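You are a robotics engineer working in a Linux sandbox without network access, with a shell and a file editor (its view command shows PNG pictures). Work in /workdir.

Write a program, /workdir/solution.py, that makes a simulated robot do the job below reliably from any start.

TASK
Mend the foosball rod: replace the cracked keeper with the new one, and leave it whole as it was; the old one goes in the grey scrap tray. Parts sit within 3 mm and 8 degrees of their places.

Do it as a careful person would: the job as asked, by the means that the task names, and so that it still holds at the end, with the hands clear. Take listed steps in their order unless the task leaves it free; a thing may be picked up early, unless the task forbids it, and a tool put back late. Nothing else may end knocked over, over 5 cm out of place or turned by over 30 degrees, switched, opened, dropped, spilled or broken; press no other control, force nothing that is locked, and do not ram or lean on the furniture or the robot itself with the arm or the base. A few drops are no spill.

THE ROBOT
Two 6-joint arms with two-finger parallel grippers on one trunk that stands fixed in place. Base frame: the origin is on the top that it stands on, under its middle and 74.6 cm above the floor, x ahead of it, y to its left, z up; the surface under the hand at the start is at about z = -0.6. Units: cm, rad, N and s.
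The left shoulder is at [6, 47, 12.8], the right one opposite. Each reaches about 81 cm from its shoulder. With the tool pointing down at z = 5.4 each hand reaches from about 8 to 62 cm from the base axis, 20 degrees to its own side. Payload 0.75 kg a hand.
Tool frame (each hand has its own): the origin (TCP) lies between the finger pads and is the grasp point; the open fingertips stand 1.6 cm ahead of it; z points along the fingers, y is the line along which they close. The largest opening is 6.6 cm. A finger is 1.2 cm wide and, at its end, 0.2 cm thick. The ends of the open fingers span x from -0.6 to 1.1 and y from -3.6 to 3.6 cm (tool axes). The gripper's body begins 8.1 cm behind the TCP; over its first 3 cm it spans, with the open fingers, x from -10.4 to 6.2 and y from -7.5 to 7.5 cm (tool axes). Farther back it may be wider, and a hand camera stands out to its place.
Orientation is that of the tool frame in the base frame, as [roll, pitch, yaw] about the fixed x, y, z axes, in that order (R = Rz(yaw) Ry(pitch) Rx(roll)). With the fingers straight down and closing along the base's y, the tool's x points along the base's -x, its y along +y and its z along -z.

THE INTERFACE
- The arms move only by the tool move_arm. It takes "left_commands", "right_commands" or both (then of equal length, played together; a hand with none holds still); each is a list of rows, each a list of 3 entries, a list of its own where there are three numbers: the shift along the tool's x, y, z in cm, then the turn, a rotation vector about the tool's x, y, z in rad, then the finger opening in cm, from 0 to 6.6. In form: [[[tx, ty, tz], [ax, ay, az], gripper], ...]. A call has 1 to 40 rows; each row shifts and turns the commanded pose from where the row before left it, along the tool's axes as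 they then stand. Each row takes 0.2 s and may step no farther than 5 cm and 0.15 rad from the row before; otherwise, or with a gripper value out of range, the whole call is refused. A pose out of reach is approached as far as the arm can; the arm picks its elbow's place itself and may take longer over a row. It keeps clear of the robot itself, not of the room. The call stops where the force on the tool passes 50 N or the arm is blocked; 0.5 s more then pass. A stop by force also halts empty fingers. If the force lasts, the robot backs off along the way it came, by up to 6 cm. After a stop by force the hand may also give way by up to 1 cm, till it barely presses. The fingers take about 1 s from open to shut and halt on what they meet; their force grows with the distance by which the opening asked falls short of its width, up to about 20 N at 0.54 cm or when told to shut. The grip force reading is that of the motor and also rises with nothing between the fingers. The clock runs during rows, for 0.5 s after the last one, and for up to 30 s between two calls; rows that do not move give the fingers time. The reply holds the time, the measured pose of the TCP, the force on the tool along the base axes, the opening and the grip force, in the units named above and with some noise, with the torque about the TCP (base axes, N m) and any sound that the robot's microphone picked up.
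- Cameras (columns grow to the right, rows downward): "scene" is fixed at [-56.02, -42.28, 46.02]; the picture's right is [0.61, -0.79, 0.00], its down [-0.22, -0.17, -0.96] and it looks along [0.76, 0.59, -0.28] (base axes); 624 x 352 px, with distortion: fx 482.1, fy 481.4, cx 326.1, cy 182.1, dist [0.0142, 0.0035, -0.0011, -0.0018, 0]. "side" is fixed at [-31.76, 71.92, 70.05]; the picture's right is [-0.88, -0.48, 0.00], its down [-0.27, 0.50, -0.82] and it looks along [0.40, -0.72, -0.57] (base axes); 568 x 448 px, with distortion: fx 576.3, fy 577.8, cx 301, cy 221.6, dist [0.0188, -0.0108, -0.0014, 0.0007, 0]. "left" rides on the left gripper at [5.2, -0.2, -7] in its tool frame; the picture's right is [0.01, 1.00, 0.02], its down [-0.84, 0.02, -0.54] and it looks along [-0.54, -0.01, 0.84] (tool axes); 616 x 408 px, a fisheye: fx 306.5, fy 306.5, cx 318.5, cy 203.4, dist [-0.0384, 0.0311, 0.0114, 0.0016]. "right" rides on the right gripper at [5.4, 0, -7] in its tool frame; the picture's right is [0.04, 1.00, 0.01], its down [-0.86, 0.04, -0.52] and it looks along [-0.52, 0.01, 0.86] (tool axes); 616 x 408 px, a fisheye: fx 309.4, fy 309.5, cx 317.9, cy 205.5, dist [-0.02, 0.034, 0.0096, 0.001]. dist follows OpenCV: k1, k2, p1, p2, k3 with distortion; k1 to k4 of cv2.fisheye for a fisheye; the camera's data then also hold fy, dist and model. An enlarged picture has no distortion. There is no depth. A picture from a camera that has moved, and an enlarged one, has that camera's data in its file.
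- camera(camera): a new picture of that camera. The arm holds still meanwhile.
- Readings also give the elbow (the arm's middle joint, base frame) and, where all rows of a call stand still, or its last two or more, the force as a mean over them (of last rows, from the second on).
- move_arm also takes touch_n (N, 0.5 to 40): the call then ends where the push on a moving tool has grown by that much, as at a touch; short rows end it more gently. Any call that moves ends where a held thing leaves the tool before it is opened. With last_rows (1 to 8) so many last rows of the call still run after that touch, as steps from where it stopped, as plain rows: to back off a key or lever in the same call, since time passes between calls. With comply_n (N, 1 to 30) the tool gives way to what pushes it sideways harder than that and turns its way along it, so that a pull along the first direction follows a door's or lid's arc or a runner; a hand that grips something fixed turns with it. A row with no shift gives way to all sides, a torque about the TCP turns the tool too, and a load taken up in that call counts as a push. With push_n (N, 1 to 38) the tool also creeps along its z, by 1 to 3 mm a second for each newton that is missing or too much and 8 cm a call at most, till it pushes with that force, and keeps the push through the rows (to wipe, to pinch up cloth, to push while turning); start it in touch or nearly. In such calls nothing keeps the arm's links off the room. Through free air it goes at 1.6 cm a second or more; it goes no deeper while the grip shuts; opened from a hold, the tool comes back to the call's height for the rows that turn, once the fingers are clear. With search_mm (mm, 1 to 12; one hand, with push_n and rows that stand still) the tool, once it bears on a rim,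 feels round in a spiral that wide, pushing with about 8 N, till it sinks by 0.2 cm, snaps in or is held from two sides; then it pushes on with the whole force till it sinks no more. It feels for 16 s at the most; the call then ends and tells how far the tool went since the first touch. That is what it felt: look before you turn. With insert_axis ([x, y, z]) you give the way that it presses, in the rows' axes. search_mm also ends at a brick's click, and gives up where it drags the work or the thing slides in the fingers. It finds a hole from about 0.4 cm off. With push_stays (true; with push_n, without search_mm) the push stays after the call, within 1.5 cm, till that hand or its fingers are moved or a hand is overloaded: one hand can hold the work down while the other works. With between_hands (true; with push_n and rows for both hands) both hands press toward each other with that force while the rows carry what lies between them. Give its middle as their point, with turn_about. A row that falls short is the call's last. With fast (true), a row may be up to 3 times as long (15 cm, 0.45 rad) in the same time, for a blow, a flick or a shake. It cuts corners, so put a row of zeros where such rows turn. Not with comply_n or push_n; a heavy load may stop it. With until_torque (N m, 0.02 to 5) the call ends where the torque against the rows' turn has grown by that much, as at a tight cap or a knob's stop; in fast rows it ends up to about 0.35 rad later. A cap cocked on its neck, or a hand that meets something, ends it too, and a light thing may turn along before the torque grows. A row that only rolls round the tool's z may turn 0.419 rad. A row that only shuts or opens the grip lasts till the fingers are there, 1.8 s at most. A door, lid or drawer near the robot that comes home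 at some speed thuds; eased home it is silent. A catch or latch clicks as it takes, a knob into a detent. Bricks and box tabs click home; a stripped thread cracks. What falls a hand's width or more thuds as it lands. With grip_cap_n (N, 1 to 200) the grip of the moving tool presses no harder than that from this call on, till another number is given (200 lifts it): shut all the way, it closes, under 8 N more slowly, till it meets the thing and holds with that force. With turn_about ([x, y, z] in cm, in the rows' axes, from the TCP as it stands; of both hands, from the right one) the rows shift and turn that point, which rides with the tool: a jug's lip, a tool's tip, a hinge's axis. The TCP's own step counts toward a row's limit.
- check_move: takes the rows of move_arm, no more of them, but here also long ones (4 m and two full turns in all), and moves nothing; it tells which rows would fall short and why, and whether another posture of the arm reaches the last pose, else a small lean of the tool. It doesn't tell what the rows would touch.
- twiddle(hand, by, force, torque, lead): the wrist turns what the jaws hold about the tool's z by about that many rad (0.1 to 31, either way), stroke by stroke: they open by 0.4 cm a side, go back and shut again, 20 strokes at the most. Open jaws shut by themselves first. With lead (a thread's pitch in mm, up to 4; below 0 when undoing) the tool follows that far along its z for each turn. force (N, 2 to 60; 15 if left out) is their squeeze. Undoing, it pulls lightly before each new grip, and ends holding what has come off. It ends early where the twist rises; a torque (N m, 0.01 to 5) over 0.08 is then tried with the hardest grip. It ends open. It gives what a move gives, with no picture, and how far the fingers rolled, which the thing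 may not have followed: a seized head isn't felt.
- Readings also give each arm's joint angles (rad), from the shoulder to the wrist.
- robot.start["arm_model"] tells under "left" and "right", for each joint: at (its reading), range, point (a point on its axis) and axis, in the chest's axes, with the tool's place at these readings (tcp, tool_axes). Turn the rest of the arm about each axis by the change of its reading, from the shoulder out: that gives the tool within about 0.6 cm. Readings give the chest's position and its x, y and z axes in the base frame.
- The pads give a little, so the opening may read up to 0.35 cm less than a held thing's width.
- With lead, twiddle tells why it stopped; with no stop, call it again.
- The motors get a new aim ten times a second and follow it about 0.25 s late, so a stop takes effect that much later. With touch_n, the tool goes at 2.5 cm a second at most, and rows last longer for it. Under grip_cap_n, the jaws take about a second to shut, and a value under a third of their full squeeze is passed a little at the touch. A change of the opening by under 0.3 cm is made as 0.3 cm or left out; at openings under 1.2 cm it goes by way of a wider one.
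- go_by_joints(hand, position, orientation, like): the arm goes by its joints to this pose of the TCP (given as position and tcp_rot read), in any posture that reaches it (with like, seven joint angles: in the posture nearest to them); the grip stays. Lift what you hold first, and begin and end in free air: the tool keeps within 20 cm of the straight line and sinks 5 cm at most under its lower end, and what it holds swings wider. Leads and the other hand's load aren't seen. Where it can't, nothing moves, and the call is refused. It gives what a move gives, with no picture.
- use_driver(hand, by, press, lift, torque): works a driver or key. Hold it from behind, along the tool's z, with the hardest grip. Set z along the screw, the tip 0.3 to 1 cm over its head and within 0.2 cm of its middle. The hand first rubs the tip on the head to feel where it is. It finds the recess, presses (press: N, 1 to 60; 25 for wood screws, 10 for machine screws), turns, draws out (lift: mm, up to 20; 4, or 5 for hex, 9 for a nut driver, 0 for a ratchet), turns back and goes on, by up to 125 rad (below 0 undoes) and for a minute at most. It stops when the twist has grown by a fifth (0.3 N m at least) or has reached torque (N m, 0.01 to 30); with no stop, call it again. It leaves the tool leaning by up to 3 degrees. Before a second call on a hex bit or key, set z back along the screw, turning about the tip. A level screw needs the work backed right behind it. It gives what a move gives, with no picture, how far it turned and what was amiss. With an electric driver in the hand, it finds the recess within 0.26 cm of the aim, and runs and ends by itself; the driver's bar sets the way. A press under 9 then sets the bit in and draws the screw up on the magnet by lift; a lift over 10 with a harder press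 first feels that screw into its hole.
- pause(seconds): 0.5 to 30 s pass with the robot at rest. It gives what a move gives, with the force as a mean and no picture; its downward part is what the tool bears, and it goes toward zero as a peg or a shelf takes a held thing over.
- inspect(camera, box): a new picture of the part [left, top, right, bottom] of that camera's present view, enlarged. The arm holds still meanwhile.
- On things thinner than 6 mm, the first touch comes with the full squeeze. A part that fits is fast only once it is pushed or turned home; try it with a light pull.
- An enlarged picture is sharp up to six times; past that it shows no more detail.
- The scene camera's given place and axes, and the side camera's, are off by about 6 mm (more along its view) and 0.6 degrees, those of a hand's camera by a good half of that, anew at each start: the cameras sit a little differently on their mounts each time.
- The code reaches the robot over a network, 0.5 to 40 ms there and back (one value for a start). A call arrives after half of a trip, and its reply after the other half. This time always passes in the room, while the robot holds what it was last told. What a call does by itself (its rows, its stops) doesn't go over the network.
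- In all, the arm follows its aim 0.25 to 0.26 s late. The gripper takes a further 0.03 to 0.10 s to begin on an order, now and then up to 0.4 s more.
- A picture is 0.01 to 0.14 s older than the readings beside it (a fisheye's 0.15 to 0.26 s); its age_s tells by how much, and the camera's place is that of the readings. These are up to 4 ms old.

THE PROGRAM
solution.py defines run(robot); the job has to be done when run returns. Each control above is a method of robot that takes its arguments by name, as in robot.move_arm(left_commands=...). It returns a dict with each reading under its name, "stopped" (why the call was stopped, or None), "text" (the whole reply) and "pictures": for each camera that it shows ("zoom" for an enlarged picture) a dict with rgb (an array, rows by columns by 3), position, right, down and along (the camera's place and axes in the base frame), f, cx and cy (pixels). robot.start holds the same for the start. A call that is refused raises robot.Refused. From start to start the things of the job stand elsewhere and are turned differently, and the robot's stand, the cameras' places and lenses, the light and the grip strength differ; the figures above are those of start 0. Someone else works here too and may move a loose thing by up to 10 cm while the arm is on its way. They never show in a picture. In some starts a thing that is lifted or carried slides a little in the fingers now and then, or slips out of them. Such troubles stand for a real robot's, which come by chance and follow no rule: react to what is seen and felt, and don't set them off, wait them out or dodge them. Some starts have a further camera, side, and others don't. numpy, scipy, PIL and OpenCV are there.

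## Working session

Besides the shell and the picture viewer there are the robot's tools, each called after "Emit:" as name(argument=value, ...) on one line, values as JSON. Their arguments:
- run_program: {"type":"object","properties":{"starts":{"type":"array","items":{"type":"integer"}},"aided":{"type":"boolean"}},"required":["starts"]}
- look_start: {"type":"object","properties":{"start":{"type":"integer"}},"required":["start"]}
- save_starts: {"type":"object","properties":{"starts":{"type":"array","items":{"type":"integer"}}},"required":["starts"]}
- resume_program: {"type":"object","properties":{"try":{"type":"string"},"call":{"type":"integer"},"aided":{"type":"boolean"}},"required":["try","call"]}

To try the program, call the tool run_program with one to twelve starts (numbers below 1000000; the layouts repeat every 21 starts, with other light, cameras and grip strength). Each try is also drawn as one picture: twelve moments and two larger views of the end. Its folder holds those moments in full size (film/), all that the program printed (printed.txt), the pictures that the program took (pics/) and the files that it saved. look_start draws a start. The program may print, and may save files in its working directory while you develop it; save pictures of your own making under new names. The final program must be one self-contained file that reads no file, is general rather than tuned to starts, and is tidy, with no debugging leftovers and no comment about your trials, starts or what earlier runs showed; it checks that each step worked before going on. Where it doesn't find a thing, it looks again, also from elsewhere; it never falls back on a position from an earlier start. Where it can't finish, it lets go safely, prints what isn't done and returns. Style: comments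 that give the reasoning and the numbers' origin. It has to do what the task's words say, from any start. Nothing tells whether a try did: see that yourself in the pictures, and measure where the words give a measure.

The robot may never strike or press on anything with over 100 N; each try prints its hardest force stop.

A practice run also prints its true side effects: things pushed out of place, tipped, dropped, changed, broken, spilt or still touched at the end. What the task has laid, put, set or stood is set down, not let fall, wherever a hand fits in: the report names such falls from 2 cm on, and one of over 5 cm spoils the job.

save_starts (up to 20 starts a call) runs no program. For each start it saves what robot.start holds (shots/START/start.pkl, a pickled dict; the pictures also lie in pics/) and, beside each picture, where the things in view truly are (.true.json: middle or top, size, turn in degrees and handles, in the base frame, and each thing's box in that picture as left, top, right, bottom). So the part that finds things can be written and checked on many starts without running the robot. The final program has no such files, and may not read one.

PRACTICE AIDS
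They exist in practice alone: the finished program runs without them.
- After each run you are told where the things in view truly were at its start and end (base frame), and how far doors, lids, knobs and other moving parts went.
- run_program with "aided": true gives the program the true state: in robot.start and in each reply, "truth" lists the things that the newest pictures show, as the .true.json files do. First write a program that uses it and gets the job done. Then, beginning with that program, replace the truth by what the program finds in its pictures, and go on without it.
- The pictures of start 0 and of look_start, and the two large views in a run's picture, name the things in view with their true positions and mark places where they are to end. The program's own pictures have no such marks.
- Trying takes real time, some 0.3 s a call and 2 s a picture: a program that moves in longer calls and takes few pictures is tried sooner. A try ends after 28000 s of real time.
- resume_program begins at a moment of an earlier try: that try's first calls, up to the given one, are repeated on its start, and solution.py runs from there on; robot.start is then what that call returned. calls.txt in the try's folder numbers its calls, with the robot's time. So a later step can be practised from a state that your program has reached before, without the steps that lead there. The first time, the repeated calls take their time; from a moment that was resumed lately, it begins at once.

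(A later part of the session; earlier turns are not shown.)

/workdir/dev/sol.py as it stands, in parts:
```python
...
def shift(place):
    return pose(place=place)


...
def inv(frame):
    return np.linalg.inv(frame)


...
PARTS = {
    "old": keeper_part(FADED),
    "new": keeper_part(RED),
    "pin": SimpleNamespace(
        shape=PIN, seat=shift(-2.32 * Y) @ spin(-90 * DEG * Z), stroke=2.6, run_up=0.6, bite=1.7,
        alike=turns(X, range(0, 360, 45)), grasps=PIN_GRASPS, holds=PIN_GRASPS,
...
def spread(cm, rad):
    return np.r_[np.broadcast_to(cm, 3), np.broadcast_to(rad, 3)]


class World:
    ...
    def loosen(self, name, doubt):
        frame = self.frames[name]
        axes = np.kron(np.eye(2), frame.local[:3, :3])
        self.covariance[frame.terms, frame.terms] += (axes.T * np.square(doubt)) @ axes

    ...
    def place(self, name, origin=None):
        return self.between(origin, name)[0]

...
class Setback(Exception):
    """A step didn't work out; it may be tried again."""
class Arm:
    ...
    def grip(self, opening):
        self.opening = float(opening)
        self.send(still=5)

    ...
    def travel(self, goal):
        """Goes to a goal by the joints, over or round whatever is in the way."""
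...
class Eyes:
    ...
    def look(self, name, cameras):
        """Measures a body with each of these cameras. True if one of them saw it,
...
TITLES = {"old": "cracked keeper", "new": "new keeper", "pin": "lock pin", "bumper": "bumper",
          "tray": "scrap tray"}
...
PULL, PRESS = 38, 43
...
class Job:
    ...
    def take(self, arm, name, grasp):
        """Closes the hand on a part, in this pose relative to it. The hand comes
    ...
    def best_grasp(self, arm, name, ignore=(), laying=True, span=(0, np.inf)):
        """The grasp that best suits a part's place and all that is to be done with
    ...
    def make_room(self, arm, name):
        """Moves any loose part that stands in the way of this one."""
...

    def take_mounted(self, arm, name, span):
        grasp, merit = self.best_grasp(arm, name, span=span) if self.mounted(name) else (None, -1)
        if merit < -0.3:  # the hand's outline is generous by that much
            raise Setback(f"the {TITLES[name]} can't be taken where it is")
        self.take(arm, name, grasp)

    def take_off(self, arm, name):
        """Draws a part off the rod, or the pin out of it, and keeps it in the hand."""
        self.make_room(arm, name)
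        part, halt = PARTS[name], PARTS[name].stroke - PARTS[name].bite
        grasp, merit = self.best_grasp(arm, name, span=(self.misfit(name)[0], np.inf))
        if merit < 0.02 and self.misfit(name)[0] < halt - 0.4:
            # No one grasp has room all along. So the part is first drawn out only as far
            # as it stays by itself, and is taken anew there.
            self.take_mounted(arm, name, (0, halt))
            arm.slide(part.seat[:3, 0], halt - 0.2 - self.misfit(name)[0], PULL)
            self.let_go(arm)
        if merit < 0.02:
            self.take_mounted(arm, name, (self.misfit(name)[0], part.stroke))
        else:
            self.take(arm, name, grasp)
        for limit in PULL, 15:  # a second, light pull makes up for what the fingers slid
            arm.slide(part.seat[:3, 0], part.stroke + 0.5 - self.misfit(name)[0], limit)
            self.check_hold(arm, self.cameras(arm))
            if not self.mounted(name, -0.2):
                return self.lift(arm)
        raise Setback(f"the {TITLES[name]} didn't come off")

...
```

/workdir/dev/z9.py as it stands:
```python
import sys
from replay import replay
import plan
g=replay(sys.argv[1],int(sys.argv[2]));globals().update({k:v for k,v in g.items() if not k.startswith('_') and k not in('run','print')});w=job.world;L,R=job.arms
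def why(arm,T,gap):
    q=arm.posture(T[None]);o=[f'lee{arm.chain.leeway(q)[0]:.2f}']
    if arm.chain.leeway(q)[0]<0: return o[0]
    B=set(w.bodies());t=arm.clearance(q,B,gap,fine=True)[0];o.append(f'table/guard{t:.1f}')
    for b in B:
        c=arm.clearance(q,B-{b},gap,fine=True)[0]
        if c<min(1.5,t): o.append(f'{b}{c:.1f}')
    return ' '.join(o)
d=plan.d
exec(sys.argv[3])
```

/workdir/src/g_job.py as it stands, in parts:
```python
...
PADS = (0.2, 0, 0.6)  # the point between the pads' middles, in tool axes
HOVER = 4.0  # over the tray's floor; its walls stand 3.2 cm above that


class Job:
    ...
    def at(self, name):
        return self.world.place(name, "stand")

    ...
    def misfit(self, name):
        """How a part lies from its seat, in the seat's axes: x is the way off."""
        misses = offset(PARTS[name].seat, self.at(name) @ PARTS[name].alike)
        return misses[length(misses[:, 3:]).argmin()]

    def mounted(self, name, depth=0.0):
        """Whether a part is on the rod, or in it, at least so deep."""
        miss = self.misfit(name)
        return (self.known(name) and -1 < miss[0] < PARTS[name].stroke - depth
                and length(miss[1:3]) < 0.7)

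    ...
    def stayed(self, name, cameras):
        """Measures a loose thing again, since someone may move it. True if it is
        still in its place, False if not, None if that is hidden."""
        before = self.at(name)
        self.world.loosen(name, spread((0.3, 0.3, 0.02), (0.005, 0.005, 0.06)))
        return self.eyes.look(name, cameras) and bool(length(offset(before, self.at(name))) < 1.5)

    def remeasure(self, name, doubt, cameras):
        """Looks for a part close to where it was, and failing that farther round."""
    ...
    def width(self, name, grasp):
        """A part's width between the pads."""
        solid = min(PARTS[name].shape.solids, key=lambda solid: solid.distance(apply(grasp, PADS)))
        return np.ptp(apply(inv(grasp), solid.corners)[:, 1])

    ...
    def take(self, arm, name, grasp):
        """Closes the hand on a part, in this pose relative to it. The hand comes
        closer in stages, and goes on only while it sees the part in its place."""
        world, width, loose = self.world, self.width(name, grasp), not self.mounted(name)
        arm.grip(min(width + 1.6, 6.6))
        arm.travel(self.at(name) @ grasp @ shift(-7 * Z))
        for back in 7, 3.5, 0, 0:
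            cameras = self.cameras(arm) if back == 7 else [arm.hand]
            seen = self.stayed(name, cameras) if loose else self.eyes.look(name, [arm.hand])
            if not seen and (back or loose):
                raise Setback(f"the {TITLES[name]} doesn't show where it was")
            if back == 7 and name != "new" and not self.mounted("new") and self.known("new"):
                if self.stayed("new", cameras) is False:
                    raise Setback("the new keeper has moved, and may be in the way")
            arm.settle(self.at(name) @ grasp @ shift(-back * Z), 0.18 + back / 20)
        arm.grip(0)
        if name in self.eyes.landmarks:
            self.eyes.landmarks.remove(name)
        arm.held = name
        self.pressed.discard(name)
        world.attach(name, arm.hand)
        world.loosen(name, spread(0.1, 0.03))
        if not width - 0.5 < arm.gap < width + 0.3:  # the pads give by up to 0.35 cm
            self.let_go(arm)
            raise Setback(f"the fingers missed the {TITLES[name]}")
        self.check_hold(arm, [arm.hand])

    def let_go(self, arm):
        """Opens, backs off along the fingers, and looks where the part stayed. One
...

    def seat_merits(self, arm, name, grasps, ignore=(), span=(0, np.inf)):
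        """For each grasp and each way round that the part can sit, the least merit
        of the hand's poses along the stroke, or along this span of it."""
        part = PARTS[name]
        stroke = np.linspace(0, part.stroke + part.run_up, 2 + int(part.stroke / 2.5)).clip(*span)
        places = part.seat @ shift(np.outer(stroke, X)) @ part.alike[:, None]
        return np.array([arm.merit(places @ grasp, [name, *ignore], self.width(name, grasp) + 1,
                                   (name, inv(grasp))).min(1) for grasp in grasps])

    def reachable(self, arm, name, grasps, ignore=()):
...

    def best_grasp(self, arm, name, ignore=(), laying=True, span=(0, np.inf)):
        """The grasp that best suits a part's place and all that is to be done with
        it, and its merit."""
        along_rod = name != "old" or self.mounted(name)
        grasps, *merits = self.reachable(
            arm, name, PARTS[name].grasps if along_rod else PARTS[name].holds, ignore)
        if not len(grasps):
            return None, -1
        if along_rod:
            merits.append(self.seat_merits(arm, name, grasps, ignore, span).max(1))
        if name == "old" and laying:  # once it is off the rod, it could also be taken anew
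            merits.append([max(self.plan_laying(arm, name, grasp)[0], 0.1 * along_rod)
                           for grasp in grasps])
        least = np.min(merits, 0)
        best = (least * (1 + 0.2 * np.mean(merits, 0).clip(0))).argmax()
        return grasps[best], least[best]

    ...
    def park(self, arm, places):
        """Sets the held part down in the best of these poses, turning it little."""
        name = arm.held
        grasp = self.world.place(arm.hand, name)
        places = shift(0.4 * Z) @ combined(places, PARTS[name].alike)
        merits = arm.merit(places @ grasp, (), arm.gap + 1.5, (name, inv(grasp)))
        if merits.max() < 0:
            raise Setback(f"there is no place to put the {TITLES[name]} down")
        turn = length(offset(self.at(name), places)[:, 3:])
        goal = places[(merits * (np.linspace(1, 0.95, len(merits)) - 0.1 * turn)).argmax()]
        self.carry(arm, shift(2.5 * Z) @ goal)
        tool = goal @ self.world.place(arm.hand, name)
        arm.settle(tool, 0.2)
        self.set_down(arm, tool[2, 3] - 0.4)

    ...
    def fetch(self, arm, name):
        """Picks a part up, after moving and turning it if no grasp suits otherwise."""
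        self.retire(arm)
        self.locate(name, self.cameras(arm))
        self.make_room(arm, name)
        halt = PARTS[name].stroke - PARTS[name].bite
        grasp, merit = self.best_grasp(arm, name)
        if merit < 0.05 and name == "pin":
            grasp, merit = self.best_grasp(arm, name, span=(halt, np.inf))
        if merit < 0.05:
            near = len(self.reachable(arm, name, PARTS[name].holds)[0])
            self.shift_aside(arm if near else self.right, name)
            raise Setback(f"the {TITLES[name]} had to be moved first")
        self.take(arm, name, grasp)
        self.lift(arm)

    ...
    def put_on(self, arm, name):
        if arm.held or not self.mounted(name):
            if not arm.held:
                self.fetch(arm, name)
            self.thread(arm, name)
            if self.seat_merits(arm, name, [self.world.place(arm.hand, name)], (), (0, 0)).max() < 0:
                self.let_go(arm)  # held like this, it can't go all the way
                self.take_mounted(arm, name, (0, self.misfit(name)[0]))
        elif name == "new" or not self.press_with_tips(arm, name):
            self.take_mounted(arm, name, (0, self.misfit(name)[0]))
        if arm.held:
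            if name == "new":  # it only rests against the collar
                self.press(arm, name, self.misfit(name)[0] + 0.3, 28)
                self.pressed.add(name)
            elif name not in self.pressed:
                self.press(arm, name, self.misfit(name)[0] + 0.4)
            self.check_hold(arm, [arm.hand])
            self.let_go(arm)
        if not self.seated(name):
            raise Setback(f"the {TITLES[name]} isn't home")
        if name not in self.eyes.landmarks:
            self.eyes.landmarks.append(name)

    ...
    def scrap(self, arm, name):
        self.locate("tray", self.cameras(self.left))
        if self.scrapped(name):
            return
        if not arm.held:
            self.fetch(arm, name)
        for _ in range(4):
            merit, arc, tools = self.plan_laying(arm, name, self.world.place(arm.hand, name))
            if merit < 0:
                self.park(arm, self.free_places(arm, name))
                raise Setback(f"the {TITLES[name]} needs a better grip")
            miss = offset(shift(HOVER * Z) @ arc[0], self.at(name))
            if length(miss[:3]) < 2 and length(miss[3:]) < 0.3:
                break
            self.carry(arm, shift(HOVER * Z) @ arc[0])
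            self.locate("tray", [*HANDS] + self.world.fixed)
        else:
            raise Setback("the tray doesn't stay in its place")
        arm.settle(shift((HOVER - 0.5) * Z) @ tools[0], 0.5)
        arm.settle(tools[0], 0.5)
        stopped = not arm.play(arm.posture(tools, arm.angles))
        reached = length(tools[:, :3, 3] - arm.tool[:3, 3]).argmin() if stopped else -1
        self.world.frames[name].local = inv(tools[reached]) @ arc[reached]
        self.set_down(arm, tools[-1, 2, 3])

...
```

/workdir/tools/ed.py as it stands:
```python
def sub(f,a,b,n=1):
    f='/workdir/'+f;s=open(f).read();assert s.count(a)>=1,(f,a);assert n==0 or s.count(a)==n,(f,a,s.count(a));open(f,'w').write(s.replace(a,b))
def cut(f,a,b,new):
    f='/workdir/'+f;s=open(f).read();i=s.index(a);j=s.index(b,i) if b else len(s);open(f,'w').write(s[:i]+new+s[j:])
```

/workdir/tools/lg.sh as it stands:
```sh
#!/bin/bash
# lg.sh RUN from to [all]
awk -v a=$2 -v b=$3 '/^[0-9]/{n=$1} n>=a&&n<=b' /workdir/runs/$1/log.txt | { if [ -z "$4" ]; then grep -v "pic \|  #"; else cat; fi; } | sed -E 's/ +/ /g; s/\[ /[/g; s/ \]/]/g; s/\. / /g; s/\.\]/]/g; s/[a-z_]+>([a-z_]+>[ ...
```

```bash
cd /workdir/dev && export OMP_NUM_THREADS=1 && W=170 ../tools/lg.sh 021_start159 160 170 all | tail -22; time python3 z9.py 021_start159 170 "
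print(job.at('pin'));print(job.at('post')[:3,3],job.at('leaflet')[:3,3])
for a in (R,L):
  G,m=job.reachable(a,'pin',PARTS['pin'].holds);print(a.hand,len(G),m[:5])
  T=job.at('pin')@PARTS['pin'].holds
  for t in T[np.abs(T[:,2,1])<0.2][38*2:][::1]:
    if t[2,2]<-0.5:
      y=why(a,t,3.4)
      if 'lee-' not in y: print(d(t),y)
" 2>&1 | tail -50 | awk '!s[$0]++'
```

```text
 #211 ri stand83 old96 c78 n 135 d [0 -0 -0] [0 0 0] s 0.03
 #212 ri new96 c77 n 57 d [0 -0 -0] [-0 -0 0.1] s 0.3
163 pic scene make_room>stayed
 #213 sc old95 c81 n 52 d [-0 0 -0] [-0 -0 0] s 0.04
 #214 sc new97 c89 n 94 d [-0 0 0] [0 0 0.1] s 0.06
164 pic side make_room>stayed
 #215 si new92 c74 n 119 d [0 -0 -0] [-0 -0 -0.2] s 0.07
 => stayed new [17.14 7.01 -1.32 -0.12 -0.21 27.52]
165 pic right make_room>stayed
 #216 ri stand84 old98 c78 n 135 d [0 -0 0] [0 0 0] s 0.03
 #217 ri pin94 c48 n 65 d [0.03 0.01 -0.01] [0 -0.6 -1.6] s 0.34
166 pic scene make_room>stayed
 #218 sc old98 c84 n 63 d [0 -0 0] [-0 -0 -0] s 0.04
 #219 sc pin76 c59 n 87 d [-0.01 -0.02 -0.04] [-0 -0.3 -0.2] s 0.23
167 pic side make_room>stayed
 #220 si old96 c78 n 96 d [-0 0 -0] [0 -0 -0] s 0.07
 #221 si pin84 c68 n 89 d [0.01 -0 0] [-0.1 0 0] s 0.07
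 => stayed pin [-3.93 4.73 -9.15 5.8 -30.71 -154.44]
168 pic right make_room>shift_aside>free_places>clutter
169 pic scene make_room>shift_aside>free_places>clutter
170 pic side make_room>shift_aside>free_places>clutter
!! 170 Setback: the lock pin can't be taken where it lies.
right 0 []
z[-0.3 0.7 -0.6] x[-0.2 0.6 0.8] lee0.71 table/guard-1.9
z[-0.3 0.7 -0.6] x[0.2 -0.6 -0.8] lee0.66 table/guard-1.6
z[-0.2 0.6 -0.8] x[-0.3 0.7 0.6] lee0.79 table/guard-1.5
z[-0.2 0.6 -0.8] x[0.3 -0.7 -0.6] lee0.79 table/guard-1.4
z[-0.2 0.5 -0.9] x[-0.3 0.8 0.5] lee0.82 table/guard-1.5
z[-0.2 0.5 -0.9] x[0.3 -0.8 -0.5] lee0.82 table/guard-1.3
z[-0.1 0.3 -0.9] x[-0.4 0.9 0.3] lee0.76 table/guard-0.8
z[-0.1 0.3 -0.9] x[0.4 -0.9 -0.3] lee0.76 table/guard-0.5 stand-0.5 old-0.9
z[-0.1 0.2 -1.] x[-0.4 0.9 0.2] lee0.75 table/guard0.5 stand-0.7 old-1.2
z[-0.1 0.2 -1.] x[0.4 -0.9 -0.2] lee0.75 table/guard0.9 stand-0.7 old-1.1
z[-0. 0. -1.] x[-0.4 0.9 0.] lee0.78 table/guard1.2 stand-0.9 old-1.0
z[-0. 0. -1.] x[0.4 -0.9 -0.] lee0.79 table/guard1.2 stand-1.0 old-1.2
z[0.1 -0.2 -1.] x[-0.4 0.9 -0.2] lee0.85 table/guard0.9 stand-1.0 old-1.0
z[0.1 -0.2 -1.] x[0.4 -0.9 0.2] lee0.84 table/guard1.3 stand-0.9 old-1.1
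z[0.1 -0.3 -0.9] x[-0.4 0.9 -0.3] lee0.80 table/guard0.6 stand-1.1 old-1.2
z[0.1 -0.3 -0.9] x[0.4 -0.9 0.3] lee0.79 table/guard1.4 stand-0.8 old-1.3
z[0.2 -0.5 -0.9] x[-0.3 0.8 -0.5] lee0.73 table/guard0.4 stand-1.0 old-0.7
z[0.2 -0.5 -0.9] x[0.3 -0.8 0.5] lee0.72 table/guard1.6 stand-0.9 leaflet0.4 old-0.5
z[0.2 -0.6 -0.8] x[-0.3 0.7 -0.6] lee0.65 table/guard0.2 old-0.0
z[0.2 -0.6 -0.8] x[0.3 -0.7 0.6] lee0.64 table/guard1.8 stand0.5 leaflet-2.0 old0.3
z[0.3 -0.7 -0.6] x[-0.2 0.6 -0.8] lee0.56 table/guard0.2 leaflet-0.2
z[0.3 -0.7 -0.6] x[0.2 -0.6 0.8] lee0.55 table/guard-0.1 leaflet-3.1
z[0.3 -0.8 -0.5] x[-0.2 0.5 -0.9] lee0.47 table/guard0.1 leaflet-3.4
z[0.3 -0.8 -0.5] x[0.2 -0.5 0.9] lee0.46 table/guard-2.8 leaflet-3.7
left 0 []
z[-0.3 0.7 -0.6] x[-0.2 0.6 0.8] lee0.15 table/guard-4.9
z[-0.3 0.7 -0.6] x[0.2 -0.6 -0.8] lee0.16 table/guard-5.2
z[-0.2 0.6 -0.8] x[-0.3 0.7 0.6] lee0.24 table/guard-4.4 post-4.6
z[-0.2 0.6 -0.8] x[0.3 -0.7 -0.6] lee0.25 table/guard-4.3 post-4.4
z[-0.2 0.5 -0.9] x[-0.3 0.8 0.5] lee0.31 table/guard-2.0 post-2.6
z[-0.2 0.5 -0.9] x[0.3 -0.8 -0.5] lee0.32 table/guard-1.7 post-2.2
z[-0.1 0.3 -0.9] x[-0.4 0.9 0.3] lee0.37 table/guard-0.9
z[-0.1 0.3 -0.9] x[0.4 -0.9 -0.3] lee0.38 table/guard-0.5 old-0.9
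z[-0.1 0.2 -1.] x[-0.4 0.9 0.2] lee0.41 table/guard0.5 stand-0.7 old-1.2
z[-0.1 0.2 -1.] x[0.4 -0.9 -0.2] lee0.42 table/guard0.8 stand-0.7 old-1.1
z[-0. 0. -1.] x[-0.4 0.9 0.] lee0.44 table/guard1.2 stand-0.9 old-1.0
z[-0. 0. -1.] x[0.4 -0.9 -0.] lee0.44 table/guard1.2 stand-1.0 old-1.2
z[0.1 -0.2 -1.] x[-0.4 0.9 -0.2] lee0.44 table/guard0.9 stand-1.0 old-1.0
z[0.1 -0.2 -1.] x[0.4 -0.9 0.2] lee0.44 table/guard1.3 stand-0.9 old-1.1
z[0.1 -0.3 -0.9] x[-0.4 0.9 -0.3] lee0.43 table/guard0.6 stand-1.0 old-1.2
z[0.1 -0.3 -0.9] x[0.4 -0.9 0.3] lee0.43 table/guard1.4 stand-0.8 old-1.3
z[0.2 -0.5 -0.9] x[-0.3 0.8 -0.5] lee0.40 table/guard0.4 stand-1.0 old-0.7
z[0.2 -0.5 -0.9] x[0.3 -0.8 0.5] lee0.40 table/guard1.6 stand-0.9 leaflet0.5 old-0.5
z[0.2 -0.6 -0.8] x[-0.3 0.7 -0.6] lee0.35 table/guard0.3 old-0.0
z[0.2 -0.6 -0.8] x[0.3 -0.7 0.6] lee0.35 table/guard1.8 stand0.5 leaflet-2.0 old0.3
z[0.3 -0.7 -0.6] x[-0.2 0.6 -0.8] lee0.29 table/guard0.2 leaflet-0.2
z[0.3 -0.7 -0.6] x[0.2 -0.6 0.8] lee0.29 table/guard-0.2 leaflet-3.1
z[0.3 -0.8 -0.5] x[-0.2 0.5 -0.9] lee0.22 table/guard0.1 leaflet-3.4
z[0.3 -0.8 -0.5] x[0.2 -0.5 0.9] lee0.21 table/guard-2.8 leaflet-3.7
real	0m38.338s
user	0m36.653s
sys	0m0.721s
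```

```bash
cd /workdir && mkdir -p old/v21 && cp src/*.py old/v21/ && cat tools/ed.py && cat > /tmp/e1.py <<'EOF'
import sys; sys.path.insert(0,'/workdir/tools')
from ed import *
f='g_job'
cut(f,'    def take_mounted(self','        for limit in PULL, 15:','''    def take_mounted(self, arm, name, stroke=np.inf):
        grasp, merit = self.best_grasp(arm, name, stroke=stroke)
        if merit < -0.3:  # the hand's outline is generous by that much
            raise Setback(f"the {TITLES[name]} can't be taken where it is")
        self.take(arm, name, grasp)

    def take_off(self, arm, name):
        """Draws a part off the rod, or the pin out of it, and keeps it in the hand."""
        part = PARTS[name]
        self.make_room(arm, name)
        self.take_mounted(arm, name)
''')
EOF
sed -n 1,30p tools/build.py
```

```text
def sub(f,a,b,n=1):
    f='/workdir/'+f;s=open(f).read();assert s.count(a)>=1,(f,a);assert n==0 or s.count(a)==n,(f,a,s.count(a));open(f,'w').write(s.replace(a,b))
def cut(f,a,b,new):
    f='/workdir/'+f;s=open(f).read();i=s.index(a);j=s.index(b,i) if b else len(s);open(f,'w').write(s[:i]+new+s[j:])
import glob,sys
def source(): return '\n\n\n'.join(open(f).read().strip('\n') for f in sorted(glob.glob('/workdir/src/[a-z]_*.py')))+'\n'
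if __name__=='__main__':
    s=source();open('/workdir/dev/sol.py','w').write(s)
    if len(sys.argv)>1:
        if sys.argv[1]!='final': s+=''.join('\n\n'+open(f'/workdir/dev/{a}.py').read() for a in sys.argv[1:])
        open('/workdir/solution.py','w').write(s)
```

```bash
cd /workdir && grep -n '!!' runs/021_start161/log.txt | head -5; grep -n '!!' runs/021_start147/log.txt | head; cat dev/z6.py
```

```text
1:!! 0 SCENARIO [('drop', 'new', 1, 0.4)]
491:!! 220 DROPPED new [14.  7. 11.]
494:!! 221 Setback: the new keeper slipped out of the fingers.
559:!! 251 Setback: the new keeper can't be taken where it lies.
581:!! 261 Setback: the new keeper can't be taken where it lies.
1:!! 0 SCENARIO [('drop', 'old', 1, 0.1)]
375:!! 169 DROPPED old [16.  0.  5.]
379:!! 171 Setback: the cracked keeper slipped out of the fingers.
472:!! 212 Setback: the bumper doesn't show where it was.
913:!! 422 Setback: the hand met something.
941:!! 438 Setback: the hand met something.
969:!! 454 Setback: the hand met something.
997:!! 470 Setback: the hand met something.
1025:!! 486 Setback: the hand met something.
1056:!! 505 Setback: the hand met something.
from plan import *
import time
for n in map(int,sys.argv[1:]):
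    job=None
    for m in (n,n+21,n+42,n+63):
        try: job=job or fake(m)
        except FileNotFoundError: pass
    if not job: print(n,'none');continue
    L,R=job.arms;o=[]
    o.append('pin%.2f'%job.best_grasp(L,'pin')[1]);o.append('bump%.2f'%job.best_grasp(R,'bumper')[1])
    for k in('pin','bumper'): job.world.frames[k].shape=None
    t=time.time();g,m=job.best_grasp(R,'old');o.append('old%.2f'%m)
    if g is not None:
        m,arc,T=job.plan_laying(R,'old',g);o.append('lay%.2f rise%.0f '%(m,np.arcsin(arc[0][2,2])/DEG)+why(job,R,shift(4*Z)@T[0],4)+' | '+why(job,R,T[-1],4))
    print(n,*o,'%.0fs'%(time.time()-t),flush=True)
```

```bash
cd /workdir/dev && export OMP_NUM_THREADS=1 && W=170 ../tools/lg.sh 021_start147 412 423; W=170 ../tools/lg.sh 021_start161 240 252; tail -3 ../runs/021_start161/log.txt; python3 z9.py 021_start161 251 "
print(job.at('new'));print(job.at('post')[:3,3],job.at('leaflet')[:3,3],job.at('bumper')[:3,3])
for a in (R,):
  G,m=job.reachable(a,'new',PARTS['new'].holds);print(a.hand,len(G),m[:5])
  G,m=job.reachable(a,'new',PARTS['new'].holds,['bumper']);print(a.hand,len(G),m[:5])
  T=job.at('new')@PARTS['new'].holds[:76]
  for t in T[np.abs(T[:,2,1])<0.3]:
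    if t[2,2]<-0.5:
      y=why(a,t,4.8)
      if 'lee-' not in y: print(d(t),y)
" 2>&1 | tail -40 | awk '!s[$0]++'
```

```text
 => stayed bumper [18.3 5.43 -8.32 -0.53 -0.22 -59.85]
413 t473 r fetch>take>grip 5 p [22.98 6.13 14.77] F [-5 1 2] g 4.76 0.1
414 t478 r fetch>take>travel 24 p [30.09 6.75 -0.96] F [-2 1 3] g 4.76 0.1
 => stayed bumper [18.3 5.43 -8.32 -0.53 0.06 -59.63]
 => stayed bumper [18.3 5.43 -8.32 -0.47 0.22 -59.54]
419 t481 r fetch>take>settle 9 p [30.36 6.28 -4.46] F [0 1 4] g 4.76 0.0
 => stayed bumper [18.33 5.43 -8.33 -0.49 0.34 -59.72]
421 t482 r fetch>take>settle 9 p [30.39 6.12 -5.13] F [0 0 4] g 4.76 0.0 right hand out of reach, approached as far as the arm can: row 2 (row 2: the arm would meet the r
422 t484 r fetch>take>settle 8 p [30.52 6.2 -3.17] F [-1 -0 -6] g 4.76 0.1
!! 422 Setback: the hand met something.
423 t486 r recover>relax 7 p [30.44 6.29 -3.11] F [-0 1 1] g 4.76 0.0
 => find new [2.81 2.28 -8.57 88.49 -17.98 -17.91]
 => stayed new [2.76 2.35 -8.63 88.57 -18.07 -17.84]
 => stayed bumper [8.99 -0.05 -8.4 2.89 -0.87 -0.36]
!! 251 Setback: the new keeper can't be taken where it lies.
252 t300 r recover>relax 7 p [24.59 -0.65 14.49] F [-2 -0 -1] g 3.5 0.1
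323 t359 l retire>travel 27 p [-33.91   1.43  14.2 ] F [ 0. -1. -5.] g 3.54 0.1
!! 323 Not done: the new keeper isn't home on the rod; the lock pin isn't home on the rod; the bumper isn't home on the rod.
cpu 49.970033064
SCENARIO [('drop', 'new', 1, 0.4)]
DROPPED new [14.  7. 11.]
Setback: the new keeper slipped out of the fingers.
Setback: the new keeper can't be taken where it lies.
[[ 0.92 -0.   -0.39  2.76]
 [-0.39  0.   -0.92  2.35]
 [ 0.    1.    0.   -8.63]
 [ 0.    0.    0.    1.  ]]
[ -0.35 -18.3   -9.75] [  0.    11.76 -10.  ] [21.55 -0.05 -8.4 ]
right 0 []
z[0.3 0.8 -0.5] x[0.2 0.5 0.9] lee0.43 table/guard-2.6
z[0.3 0.8 -0.5] x[-0.2 -0.5 -0.9] lee0.44 table/guard-1.0
z[0.3 0.7 -0.6] x[0.2 0.6 0.8] lee0.51 table/guard-0.9 stand-1.0
z[0.3 0.7 -0.6] x[-0.2 -0.6 -0.8] lee0.52 table/guard0.6 stand-1.0
z[0.3 0.6 -0.8] x[0.3 0.7 0.6] lee0.59 table/guard0.3 stand-0.6
z[0.3 0.6 -0.8] x[-0.3 -0.7 -0.6] lee0.60 table/guard0.5 stand-0.6
z[0.2 0.5 -0.9] x[0.3 0.8 0.5] lee0.65 table/guard1.7 stand-0.6 new1.1
z[0.2 0.5 -0.9] x[-0.3 -0.8 -0.5] lee0.66 table/guard0.5 stand-0.6
z[0.1 0.3 -0.9] x[0.4 0.9 0.3] lee0.71 table/guard1.4 stand-0.9
z[0.1 0.3 -0.9] x[-0.4 -0.9 -0.3] lee0.71 table/guard0.6 stand-1.1
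z[0.1 0.2 -1.] x[0.4 0.9 0.2] lee0.74 table/guard1.2 stand-0.6
z[0.1 0.2 -1.] x[-0.4 -0.9 -0.2] lee0.75 table/guard0.8 stand-0.6
z[0. -0. -1.] x[0.4 0.9 -0.] lee0.77 table/guard1.0 stand-0.7
z[0. -0. -1.] x[-0.4 -0.9 0.] lee0.77 table/guard1.0 stand-0.7
```

```bash
cd /workdir && cat > /tmp/e1.py <<'EOF'
import sys; sys.path.insert(0,'/workdir/tools')
from ed import *
f='src/g_job.py'
cut(f,'    def take_mounted(self','        for limit in PULL, 15:','''    def take_mounted(self, arm, name, stroke=np.inf):
        grasp, merit = self.best_grasp(arm, name, stroke=stroke)
        if merit < TIGHT:
            raise Setback(f"the {TITLES[name]} can't be taken where it is")
        self.take(arm, name, grasp)

    def take_off(self, arm, name):
        """Draws a part off the rod, or the pin out of it, and keeps it in the hand."""
        part = PARTS[name]
        self.make_room(arm, name)
        self.take_mounted(arm, name)
        if name == "pin":  # without it the keeper is free to slide and swing
            self.eyes.landmarks = ["stand"]
''')
sub(f,'''HOVER = 4.0  # over the tray's floor; its walls stand 3.2 cm above that
''','''HOVER = 4.0  # over the tray's floor; its walls stand 3.2 cm above that
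TIGHT = -0.5  # the least merit that will do on the rod: the hand's outline is that generous
''')
sub(f,'''    def seat_merits(self, arm, name, grasps, ignore=(), span=(0, np.inf)):
        """For each grasp and each way round that the part can sit, the least merit
        of the hand's poses along the stroke, or along this span of it."""
        part = PARTS[name]
        stroke = np.linspace(0, part.stroke + part.run_up, 2 + int(part.stroke / 2.5)).clip(*span)
        places = part.seat @ shift(np.outer(stroke, X)) @ part.alike[:, None]
''','''    def seat_merits(self, arm, name, grasps, ignore=(), stroke=np.inf):
        """For each grasp and each way round that the part can sit, the least merit
        of the hand's poses along the part's stroke, or along this much of it."""
        part = PARTS[name]
        stations = np.linspace(0, part.stroke + part.run_up, 2 + int(part.stroke / 2.5))
        places = part.seat @ shift(np.outer(stations.clip(max=stroke), X)) @ part.alike[:, None]
''')
sub(f,'laying=True, span=(0, np.inf)):','laying=True, stroke=np.inf):')
sub(f,'grasps, ignore, span).max(1))','grasps, ignore, stroke).max(1))')
sub(f,'''        halt = PARTS[name].stroke - PARTS[name].bite
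        grasp, merit = self.best_grasp(arm, name)
        if merit < 0.05 and name == "pin":
            grasp, merit = self.best_grasp(arm, name, span=(halt, np.inf))
        if merit < 0.05:
''','''        grasp, merit = self.best_grasp(arm, name)
        if merit < (TIGHT if name in self.parked else 0.05):
''')
sub(f,'''        if merits.max() < 0:
            merits = self.seat_merits(arm, name, [grasp], (), (part.stroke - part.bite, part.stroke))[0]
        if merits.max() < -0.5:
''','''        if merits.max() < TIGHT - 0.3:
''')
sub(f,'''            if self.seat_merits(arm, name, [self.world.place(arm.hand, name)], (), (0, 0)).max() < 0:
                self.let_go(arm)  # held like this, it can't go all the way
                self.take_mounted(arm, name, (0, self.misfit(name)[0]))
''','')
sub(f,'self.take_mounted(arm, name, (0, self.misfit(name)[0]))','self.take_mounted(arm, name, self.misfit(name)[0])')
EOF
python3 /tmp/e1.py; grep -n "parked\|span" src/g_job.py
```

```text
385:        if merit < (TIGHT if name in self.parked else 0.05):
```

```bash
cd /workdir && cat > /tmp/e2.py <<'EOF'
import sys; sys.path.insert(0,'/workdir/tools')
from ed import *
f='src/g_job.py'
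sub(f,'''TIGHT = -0.5  # the least merit that will do on the rod: the hand's outline is that generous
''','')
sub(f,'if merit < (TIGHT if name in self.parked else 0.05):','if merit < 0.05:')
sub(f,'if merits.max() < TIGHT - 0.3:','if merits.max() < -0.5:  # the hand\'s outline is generous by that much')
sub(f,'if merit < TIGHT:','if merit < 0:')
sub(f,'''        return np.array([arm.merit(places @ grasp, [name, *ignore], self.width(name, grasp) + 1,
                                   (name, inv(grasp))).min(1) for grasp in grasps])
''','''        merits = np.array([arm.merit(places @ grasp, [name, *ignore], self.width(name, grasp) + 1,
                                     (name, inv(grasp))).min(1) for grasp in grasps])
        # The post may leave the pin no room for its run-up. The robot keeps the hand off
        # the post by itself, so a small lack only counts against such a grasp.
        return np.maximum(merits, 0.1 + merits / 8) if name == "pin" else merits
''')
sub(f,'''        before = self.at(name)
        self.world.loosen(name, spread((0.3, 0.3, 0.02), (0.005, 0.005, 0.06)))
''','''        before, axis = self.at(name), np.abs(PARTS[name].seat[:3, 0]) if self.mounted(name) else Z
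        free = axis if self.mounted(name) else X + Y  # along its guide, or over the table
        self.world.loosen(name, spread(0.02 + 0.3 * free, 0.005 + 0.06 * axis))
''')
EOF
python3 /tmp/e2.py; grep -n "self.stayed\|self.locate\|self.mounted(" src/g_job.py
```

```text
63:        return self.known(name) and not self.mounted(name)
141:        before, axis = self.at(name), np.abs(PARTS[name].seat[:3, 0]) if self.mounted(name) else Z
142:        free = axis if self.mounted(name) else X + Y  # along its guide, or over the table
156:        if not (self.known(name) and self.stayed(name, cameras)):
191:        world, width, loose = self.world, self.width(name, grasp), not self.mounted(name)
196:            seen = self.stayed(name, cameras) if loose else self.eyes.look(name, [arm.hand])
199:            if back == 7 and name != "new" and not self.mounted("new") and self.known("new"):
200:                if self.stayed("new", cameras) is False:
259:        along_rod = name != "old" or self.mounted(name)
347:            if self.stayed(other, self.cameras(self.right)) is False:
370:            if not self.mounted(name, -0.2):
385:        self.locate(name, self.cameras(arm))
419:                if self.mounted(name, part.bite):
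421:                if not self.mounted(name, 0.7):
457:        if arm.held or not self.mounted(name):
507:        self.locate("tray", self.cameras(self.left))
521:            self.locate("tray", [*HANDS] + self.world.fixed)
539:        self.locate("tray", ["left"] + self.world.fixed)
546:        if arm.held and (arm.gap < 1.2 or self.mounted(arm.held, PARTS[arm.held].bite)):
548:        elif arm.held and self.mounted(arm.held):
```

```bash
cd /workdir && cat > /tmp/e3.py <<'EOF'
import sys; sys.path.insert(0,'/workdir/tools')
from ed import *
f='src/g_job.py'
sub(f,'''        before, axis = self.at(name), np.abs(PARTS[name].seat[:3, 0]) if self.mounted(name) else Z
        free = axis if self.mounted(name) else X + Y  # along its guide, or over the table
        self.world.loosen(name, spread(0.02 + 0.3 * free, 0.005 + 0.06 * axis))
''','''        before = self.at(name)
        self.world.loosen(name, spread((0.3, 0.3, 0.02), (0.005, 0.005, 0.06)))
''')
sub(f,'''            seen = self.stayed(name, cameras) if loose else self.eyes.look(name, [arm.hand])
''','''            seen = self.stayed(name, cameras) if loose else self.remeasure(name, play, [arm.hand])
''')
sub(f,'''        arm.grip(min(width + 1.6, 6.6))
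        arm.travel(self.at(name) @ grasp''','''        play = np.outer((0.6, 0.15), np.abs(PARTS[name].seat[:3, 0])).ravel()  # along its guide
        arm.grip(min(width + 1.6, 6.6))
        arm.travel(self.at(name) @ grasp''')
EOF
python3 /tmp/e3.py; python3 tools/build.py hook; cd dev; export OMP_NUM_THREADS=1; python3 z6.py 12 8 15; cat ../tools/res.py
```

```text
12 pin0.09 bump1.35 old0.43 lay0.43 rise34 lee0.46 | lee0.39 table0.9 9s
8 pin0.70 bump1.35 old0.59 lay0.59 rise34 lee0.41 | lee0.36 table1.2 5s
15 pin1.11 bump1.35 old0.79 lay0.79 rise24 lee0.52 | lee0.45 7s
# res.py RUNPREFIX : forces and rejected looks per run
import sys,glob,re,numpy as np
for D in sorted(glob.glob(f'/workdir/runs/{sys.argv[1]}*')):
    L=open(D+'/log.txt').read().split('\n');F={};rej=[];cur=''
    for l in L:
        m=re.match(r'(\d+) t\d+ (\w) (\S+) \d+ p.*F \[(.*?)\] g (\S+) (\S+)',l)
        if m:
            f=np.linalg.norm([float(x) for x in m[4].split()]);s=m[3].split('>');k=m[2]+':'+(s[-2] if s[-1] in('slide','settle','travel','relax','grip') and len(s)>1 else s[-1])+f'{float(m[5]):.1f}'
            if f>24: F[k]=max(F.get(k,0),int(f))
    print(D.split('/')[-1],L[-2],F)
```

Emit:
run_program(starts=[162,134,200,201,202,203,204,205,206,207,208,209])

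```text
start 162: the program ran to its end; ended at 535 s after 423 calls; force stops 0; side effects: none; picture: runs/022_start162/film.png
truly, at the start (base frame, cm): new keeper middle [26.6, -12.2, 5.8], turned 6.0 degrees; yellow lock pin middle [18.0, -1.4, 9.3], turned -94.0 degrees; black end bumper middle [18.1, -14.1, 9.3], turned 86.0 degrees; cracked keeper middle [19.0, -1.5, 7.2], turned -94.0 degrees; grey scrap tray top [4.9, 17.3, -0.4], turned -93.0 degrees; leaflet middle [50.1, 7.6, 12.5], turned -88.0 degrees; grey scrap tray middle [4.9, 17.3, 0.9], turned -93.0 degrees; figure holder middle [6.1, -18.2, 1.0], turned -109.0 degrees
truly, at the end (base frame, cm): new keeper middle [18.9, -1.5, 7.2], turned 86.0 degrees; yellow lock pin middle [18.0, -1.4, 9.3], turned -94.0 degrees; black end bumper middle [18.1, -14.1, 9.3], turned 176.0 degrees; cracked keeper middle [5.2, 17.6, 1.4], turned 73.0 degrees; grey scrap tray top [4.9, 17.8, -0.4], turned -93.0 degrees; figure holder middle [6.1, -18.2, 1.0], turned -109.0 degrees; grey scrap tray middle [4.9, 17.8, 0.9], turned -93.0 degrees; leaflet middle [50.1, 7.6, 12.5], turned -88.0 degrees
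Setback: the new keeper isn't home.
The rod is mended.

start 134: the program ran to its end; ended at 459 s after 391 calls; force stops 0; side effects: none; picture: runs/022_start134/film.png
truly, at the start (base frame, cm): new keeper middle [-0.3, -19.8, 6.2], turned 76.0 degrees; yellow lock pin middle [10.0, -0.9, 9.6], turned -104.0 degrees; black end bumper middle [7.8, -13.3, 9.6], turned 76.0 degrees; cracked keeper middle [10.9, -1.1, 7.5], turned -104.0 degrees; grey scrap tray top [-0.4, 20.3, 0.0], turned -94.0 degrees; leaflet middle [32.0, -9.0, 12.9], turned -88.0 degrees; grey scrap tray middle [-0.4, 20.3, 1.5], turned -94.0 degrees
truly, at the end (base frame, cm): new keeper middle [10.8, -1.1, 7.5], turned 76.0 degrees; yellow lock pin middle [10.0, -0.9, 9.6], turned -104.0 degrees; black end bumper middle [7.8, -13.3, 9.6], turned -14.0 degrees; cracked keeper middle [0.0, 20.9, 1.8], turned 79.0 degrees; grey scrap tray top [-0.4, 22.7, 0.0], turned -94.0 degrees; leaflet middle [32.0, -9.0, 12.9], turned -88.0 degrees; grey scrap tray middle [-0.4, 22.7, 1.5], turned -94.0 degrees; figure holder middle [-8.8, -12.1, 1.3], turned -126.0 degrees
The rod is mended.

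start 200: the program ran to its end; ended at 431 s after 375 calls; force stops 0; side effects: none; picture: runs/022_start200/film.png
truly, at the start (base frame, cm): 
truly, at the end (base frame, cm): 
The rod is mended.

start 201: the program ran to its end; ended at 512 s after 419 calls; force stops 0; side effects: none; picture: runs/022_start201/film.png
truly, at the start (base frame, cm): new keeper middle [11.9, -20.7, 5.7], turned -77.0 degrees; yellow lock pin middle [8.4, -2.2, 9.2], turned -104.0 degrees; black end bumper middle [6.2, -14.6, 9.2], turned 76.0 degrees; cracked keeper middle [9.4, -2.4, 7.1], turned -104.0 degrees; grey scrap tray top [0.2, 17.8, -0.4], turned -97.0 degrees; leaflet middle [36.4, -11.6, 12.5], turned -111.0 degrees; grey scrap tray middle [0.2, 17.8, 1.1], turned -97.0 degrees; figure holder middle [-0.3, -12.1, 0.9], turned 64.0 degrees
truly, at the end (base frame, cm): new keeper middle [9.3, -2.4, 7.1], turned -104.0 degrees; yellow lock pin middle [8.5, -2.2, 9.2], turned -104.0 degrees; black end bumper middle [6.2, -14.6, 9.2], turned 166.0 degrees; cracked keeper middle [-0.2, 17.7, 1.4], turned 68.0 degrees; grey scrap tray top [0.2, 17.8, -0.4], turned -97.0 degrees; leaflet middle [36.4, -11.6, 12.5], turned -111.0 degrees; figure holder middle [-0.3, -12.1, 0.9], turned 64.0 degrees; grey scrap tray middle [0.2, 17.8, 1.1], turned -97.0 degrees
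Setback: the hand met something.
The rod is mended.

start 202: the program ran to its end; ended at 624 s after 509 calls; force stops 0; side effects: none; picture: runs/022_start202/film.png
truly, at the start (base frame, cm): new keeper middle [22.0, -4.3, 6.0], turned -19.0 degrees; yellow lock pin middle [11.8, -1.3, 9.4], turned -99.0 degrees; black end bumper middle [10.9, -13.9, 9.4], turned 81.0 degrees; cracked keeper middle [12.8, -1.5, 7.3], turned -99.0 degrees; grey scrap tray top [0.1, 18.4, -0.1], turned -95.0 degrees; leaflet middle [40.6, -11.0, 12.7], turned -103.0 degrees; grey scrap tray middle [0.1, 18.4, 1.3], turned -95.0 degrees; figure holder middle [-4.8, -11.9, 1.1], turned -101.0 degrees
truly, at the end (base frame, cm): new keeper middle [12.7, -1.4, 7.3], turned -99.0 degrees; yellow lock pin middle [11.9, -1.3, 9.5], turned -100.0 degrees; black end bumper middle [10.9, -13.9, 9.4], turned 171.0 degrees; cracked keeper middle [0.3, 18.8, 1.7], turned -72.0 degrees; grey scrap tray top [0.1, 18.4, -0.1], turned -95.0 degrees; leaflet middle [40.6, -11.0, 12.7], turned -103.0 degrees; figure holder middle [-4.8, -11.9, 1.1], turned -101.0 degrees; grey scrap tray middle [0.1, 18.4, 1.3], turned -95.0 degrees
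Setback: the bumper doesn't show where it was.
The rod is mended.

start 203: the program ran to its end; ended at 478 s after 375 calls; force stops 0; side effects: none; picture: runs/022_start203/film.png
truly, at the start (base frame, cm): new keeper middle [22.5, -13.7, 6.3], turned -59.0 degrees; yellow lock pin middle [16.5, -1.5, 9.8], turned -94.0 degrees; black end bumper middle [16.7, -14.1, 9.8], turned 86.0 degrees; cracked keeper middle [17.5, -1.6, 7.7], turned -94.0 degrees; grey scrap tray top [2.4, 18.6, 0.2], turned -105.0 degrees; leaflet middle [43.6, 4.6, 13.1], turned -85.0 degrees; figure holder middle [7.3, -11.4, 1.5], turned -104.0 degrees; grey scrap tray middle [2.4, 18.6, 1.6], turned -105.0 degrees
truly, at the end (base frame, cm): new keeper middle [17.5, -1.5, 7.7], turned -93.0 degrees; yellow lock pin middle [16.5, -1.5, 9.8], turned -94.0 degrees; black end bumper middle [16.7, -14.1, 9.8], turned 176.0 degrees; cracked keeper middle [2.3, 18.7, 2.0], turned 78.0 degrees; grey scrap tray top [2.4, 18.6, 0.2], turned -105.0 degrees; figure holder middle [7.3, -11.4, 1.5], turned -104.0 degrees; grey scrap tray middle [2.4, 18.6, 1.6], turned -105.0 degrees; leaflet middle [43.6, 4.6, 13.1], turned -85.0 degrees
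The rod is mended.

start 204: the program ran to its end; ended at 454 s after 364 calls; force stops 0; side effects: none; picture: runs/022_start204/film.png
truly, at the start (base frame, cm): new keeper middle [26.6, -12.2, 5.8], turned 6.0 degrees; yellow lock pin middle [18.0, -1.4, 9.3], turned -94.0 degrees; black end bumper middle [18.2, -14.0, 9.3], turned 86.0 degrees; cracked keeper middle [19.0, -1.5, 7.2], turned -94.0 degrees; grey scrap tray top [4.9, 17.3, -0.4], turned -93.0 degrees; leaflet middle [50.1, 7.6, 12.5], turned -88.0 degrees; figure holder middle [6.1, -18.2, 1.0], turned -109.0 degrees; grey scrap tray middle [4.9, 17.3, 0.9], turned -93.0 degrees
truly, at the end (base frame, cm): new keeper middle [19.0, -1.5, 7.2], turned 86.0 degrees; yellow lock pin middle [18.0, -1.5, 9.3], turned -93.0 degrees; black end bumper middle [18.2, -14.0, 9.3], turned 176.0 degrees; cracked keeper middle [4.8, 17.7, 1.4], turned 87.0 degrees; grey scrap tray top [4.9, 17.3, -0.4], turned -93.0 degrees; figure holder middle [6.1, -18.2, 1.0], turned -109.0 degrees; grey scrap tray middle [4.9, 17.3, 0.9], turned -93.0 degrees; leaflet middle [50.1, 7.6, 12.5], turned -88.0 degrees
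Setback: a place is out of reach.
The rod is mended.

start 205: the program ran to its end; ended at 454 s after 375 calls; force stops 0; side effects: none; picture: runs/022_start205/film.png
truly, at the start (base frame, cm): new keeper middle [5.1, -22.0, 6.4], turned 22.0 degrees; yellow lock pin middle [12.3, -3.2, 9.8], turned -97.0 degrees; black end bumper middle [11.7, -15.8, 9.8], turned 83.0 degrees; cracked keeper middle [13.3, -3.3, 7.7], turned -97.0 degrees; grey scrap tray top [1.1, 16.7, 0.3], turned -95.0 degrees; leaflet middle [39.0, -8.3, 13.1], turned -98.0 degrees
truly, at the end (base frame, cm): new keeper middle [13.3, -3.3, 7.7], turned 83.0 degrees; yellow lock pin middle [12.4, -3.2, 9.9], turned -97.0 degrees; black end bumper middle [11.7, -15.8, 9.8], turned 173.0 degrees; cracked keeper middle [1.3, 16.6, 2.1], turned -84.0 degrees; grey scrap tray top [1.1, 16.8, 0.3], turned -95.0 degrees; figure holder middle [-1.9, -15.1, 1.5], turned -139.0 degrees; leaflet middle [39.0, -8.3, 13.1], turned -98.0 degrees; grey scrap tray middle [1.1, 16.8, 1.7], turned -95.0 degrees
The rod is mended.

start 206: the program ran to its end; ended at 446 s after 378 calls; force stops 0; side effects: none; picture: runs/022_start206/film.png
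truly, at the start (base frame, cm): new keeper middle [20.3, 0.2, 5.7], turned 94.0 degrees; yellow lock pin middle [9.8, -0.6, 9.1], turned -100.0 degrees; black end bumper middle [8.6, -13.1, 9.1], turned 80.0 degrees; cracked keeper middle [10.8, -0.8, 7.0], turned -100.0 degrees; grey scrap tray top [-0.4, 20.0, -0.5], turned -105.0 degrees; leaflet middle [38.3, 1.4, 12.4], turned -97.0 degrees; figure holder middle [-4.5, -13.1, 0.8], turned -49.0 degrees; grey scrap tray middle [-0.4, 20.0, 0.9], turned -105.0 degrees
truly, at the end (base frame, cm): new keeper middle [10.8, -0.7, 7.0], turned 80.0 degrees; yellow lock pin middle [9.8, -0.6, 9.2], turned -99.0 degrees; black end bumper middle [8.6, -13.1, 9.1], turned -10.0 degrees; cracked keeper middle [-0.8, 19.9, 1.3], turned 75.0 degrees; grey scrap tray top [-0.4, 19.9, -0.5], turned -105.0 degrees; figure holder middle [-4.5, -13.1, 0.8], turned -49.0 degrees; grey scrap tray middle [-0.4, 19.9, 0.9], turned -105.0 degrees; leaflet middle [38.3, 1.4, 12.4], turned -97.0 degrees
The rod is mended.

start 207: the program ran to its end; ended at 413 s after 337 calls; force stops 0; side effects: none; picture: runs/022_start207/film.png
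truly, at the start (base frame, cm): new keeper middle [26.8, -0.7, 6.1], turned 169.0 degrees; yellow lock pin middle [18.8, -0.4, 9.5], turned -89.0 degrees; black end bumper middle [20.0, -13.0, 9.5], turned 91.0 degrees; cracked keeper middle [19.7, -0.4, 7.4], turned -89.0 degrees; grey scrap tray top [3.7, 17.4, -0.1], turned -99.0 degrees; leaflet middle [45.6, 7.5, 12.8], turned -97.0 degrees; grey scrap tray middle [3.7, 17.4, 1.2], turned -99.0 degrees; figure holder middle [5.1, -17.9, 1.2], turned -66.0 degrees
truly, at the end (base frame, cm): new keeper middle [26.8, -0.7, 6.1], turned 169.0 degrees; yellow lock pin middle [30.4, 32.0, 0.4], turned 161.0 degrees; black end bumper middle [20.4, -22.1, 1.1], turned -179.0 degrees; cracked keeper middle [3.7, 17.9, 1.7], turned 72.0 degrees; grey scrap tray top [3.7, 17.4, -0.1], turned -99.0 degrees; figure holder middle [5.1, -17.9, 1.2], turned -66.0 degrees; grey scrap tray middle [3.7, 17.4, 1.2], turned -99.0 degrees; leaflet middle [45.6, 7.5, 12.8], turned -97.0 degrees
Setback: the new keeper doesn't show where it was.
Setback: the new keeper doesn't show where it was.
Setback: the new keeper doesn't show where it was.
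Setback: the new keeper doesn't show where it was.
Setback: the new keeper doesn't show where it was.
Setback: the new keeper doesn't show where it was.
Setback: the new keeper doesn't show where it was.
Not done: the new keeper isn't home on the rod; the lock pin isn't home on the rod; the bumper isn't home on the rod.

start 208: the program ran to its end; ended at 480 s after 377 calls; force stops 0; side effects: none; picture: runs/022_start208/film.png
truly, at the start (base frame, cm): new keeper middle [8.8, -20.1, 5.7], turned -81.0 degrees; yellow lock pin middle [15.6, -5.8, 9.2], turned -100.0 degrees; black end bumper middle [14.3, -18.3, 9.2], turned 80.0 degrees; cracked keeper middle [16.5, -5.9, 7.1], turned -100.0 degrees; grey scrap tray top [4.0, 14.8, -0.5], turned -98.0 degrees; leaflet middle [43.0, 1.8, 12.4], turned -80.0 degrees
truly, at the end (base frame, cm): new keeper middle [16.5, -5.9, 7.1], turned -100.0 degrees; yellow lock pin middle [15.6, -5.8, 9.2], turned -100.0 degrees; black end bumper middle [14.3, -18.3, 9.2], turned -10.0 degrees; cracked keeper middle [4.1, 14.9, 1.3], turned -96.0 degrees; grey scrap tray top [4.0, 14.9, -0.5], turned -98.0 degrees; figure holder middle [-3.6, -17.5, 0.9], turned -127.0 degrees; grey scrap tray middle [4.0, 14.9, 0.8], turned -98.0 degrees; leaflet middle [43.0, 1.8, 12.4], turned -80.0 degrees
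Setback: the cracked keeper doesn't get down to its place.
The rod is mended.

start 209: the program ran to its end; ended at 451 s after 366 calls; force stops 0; side effects: none; picture: runs/022_start209/film.png
truly, at the start (base frame, cm): 
truly, at the end (base frame, cm): 
The rod is mended.
```

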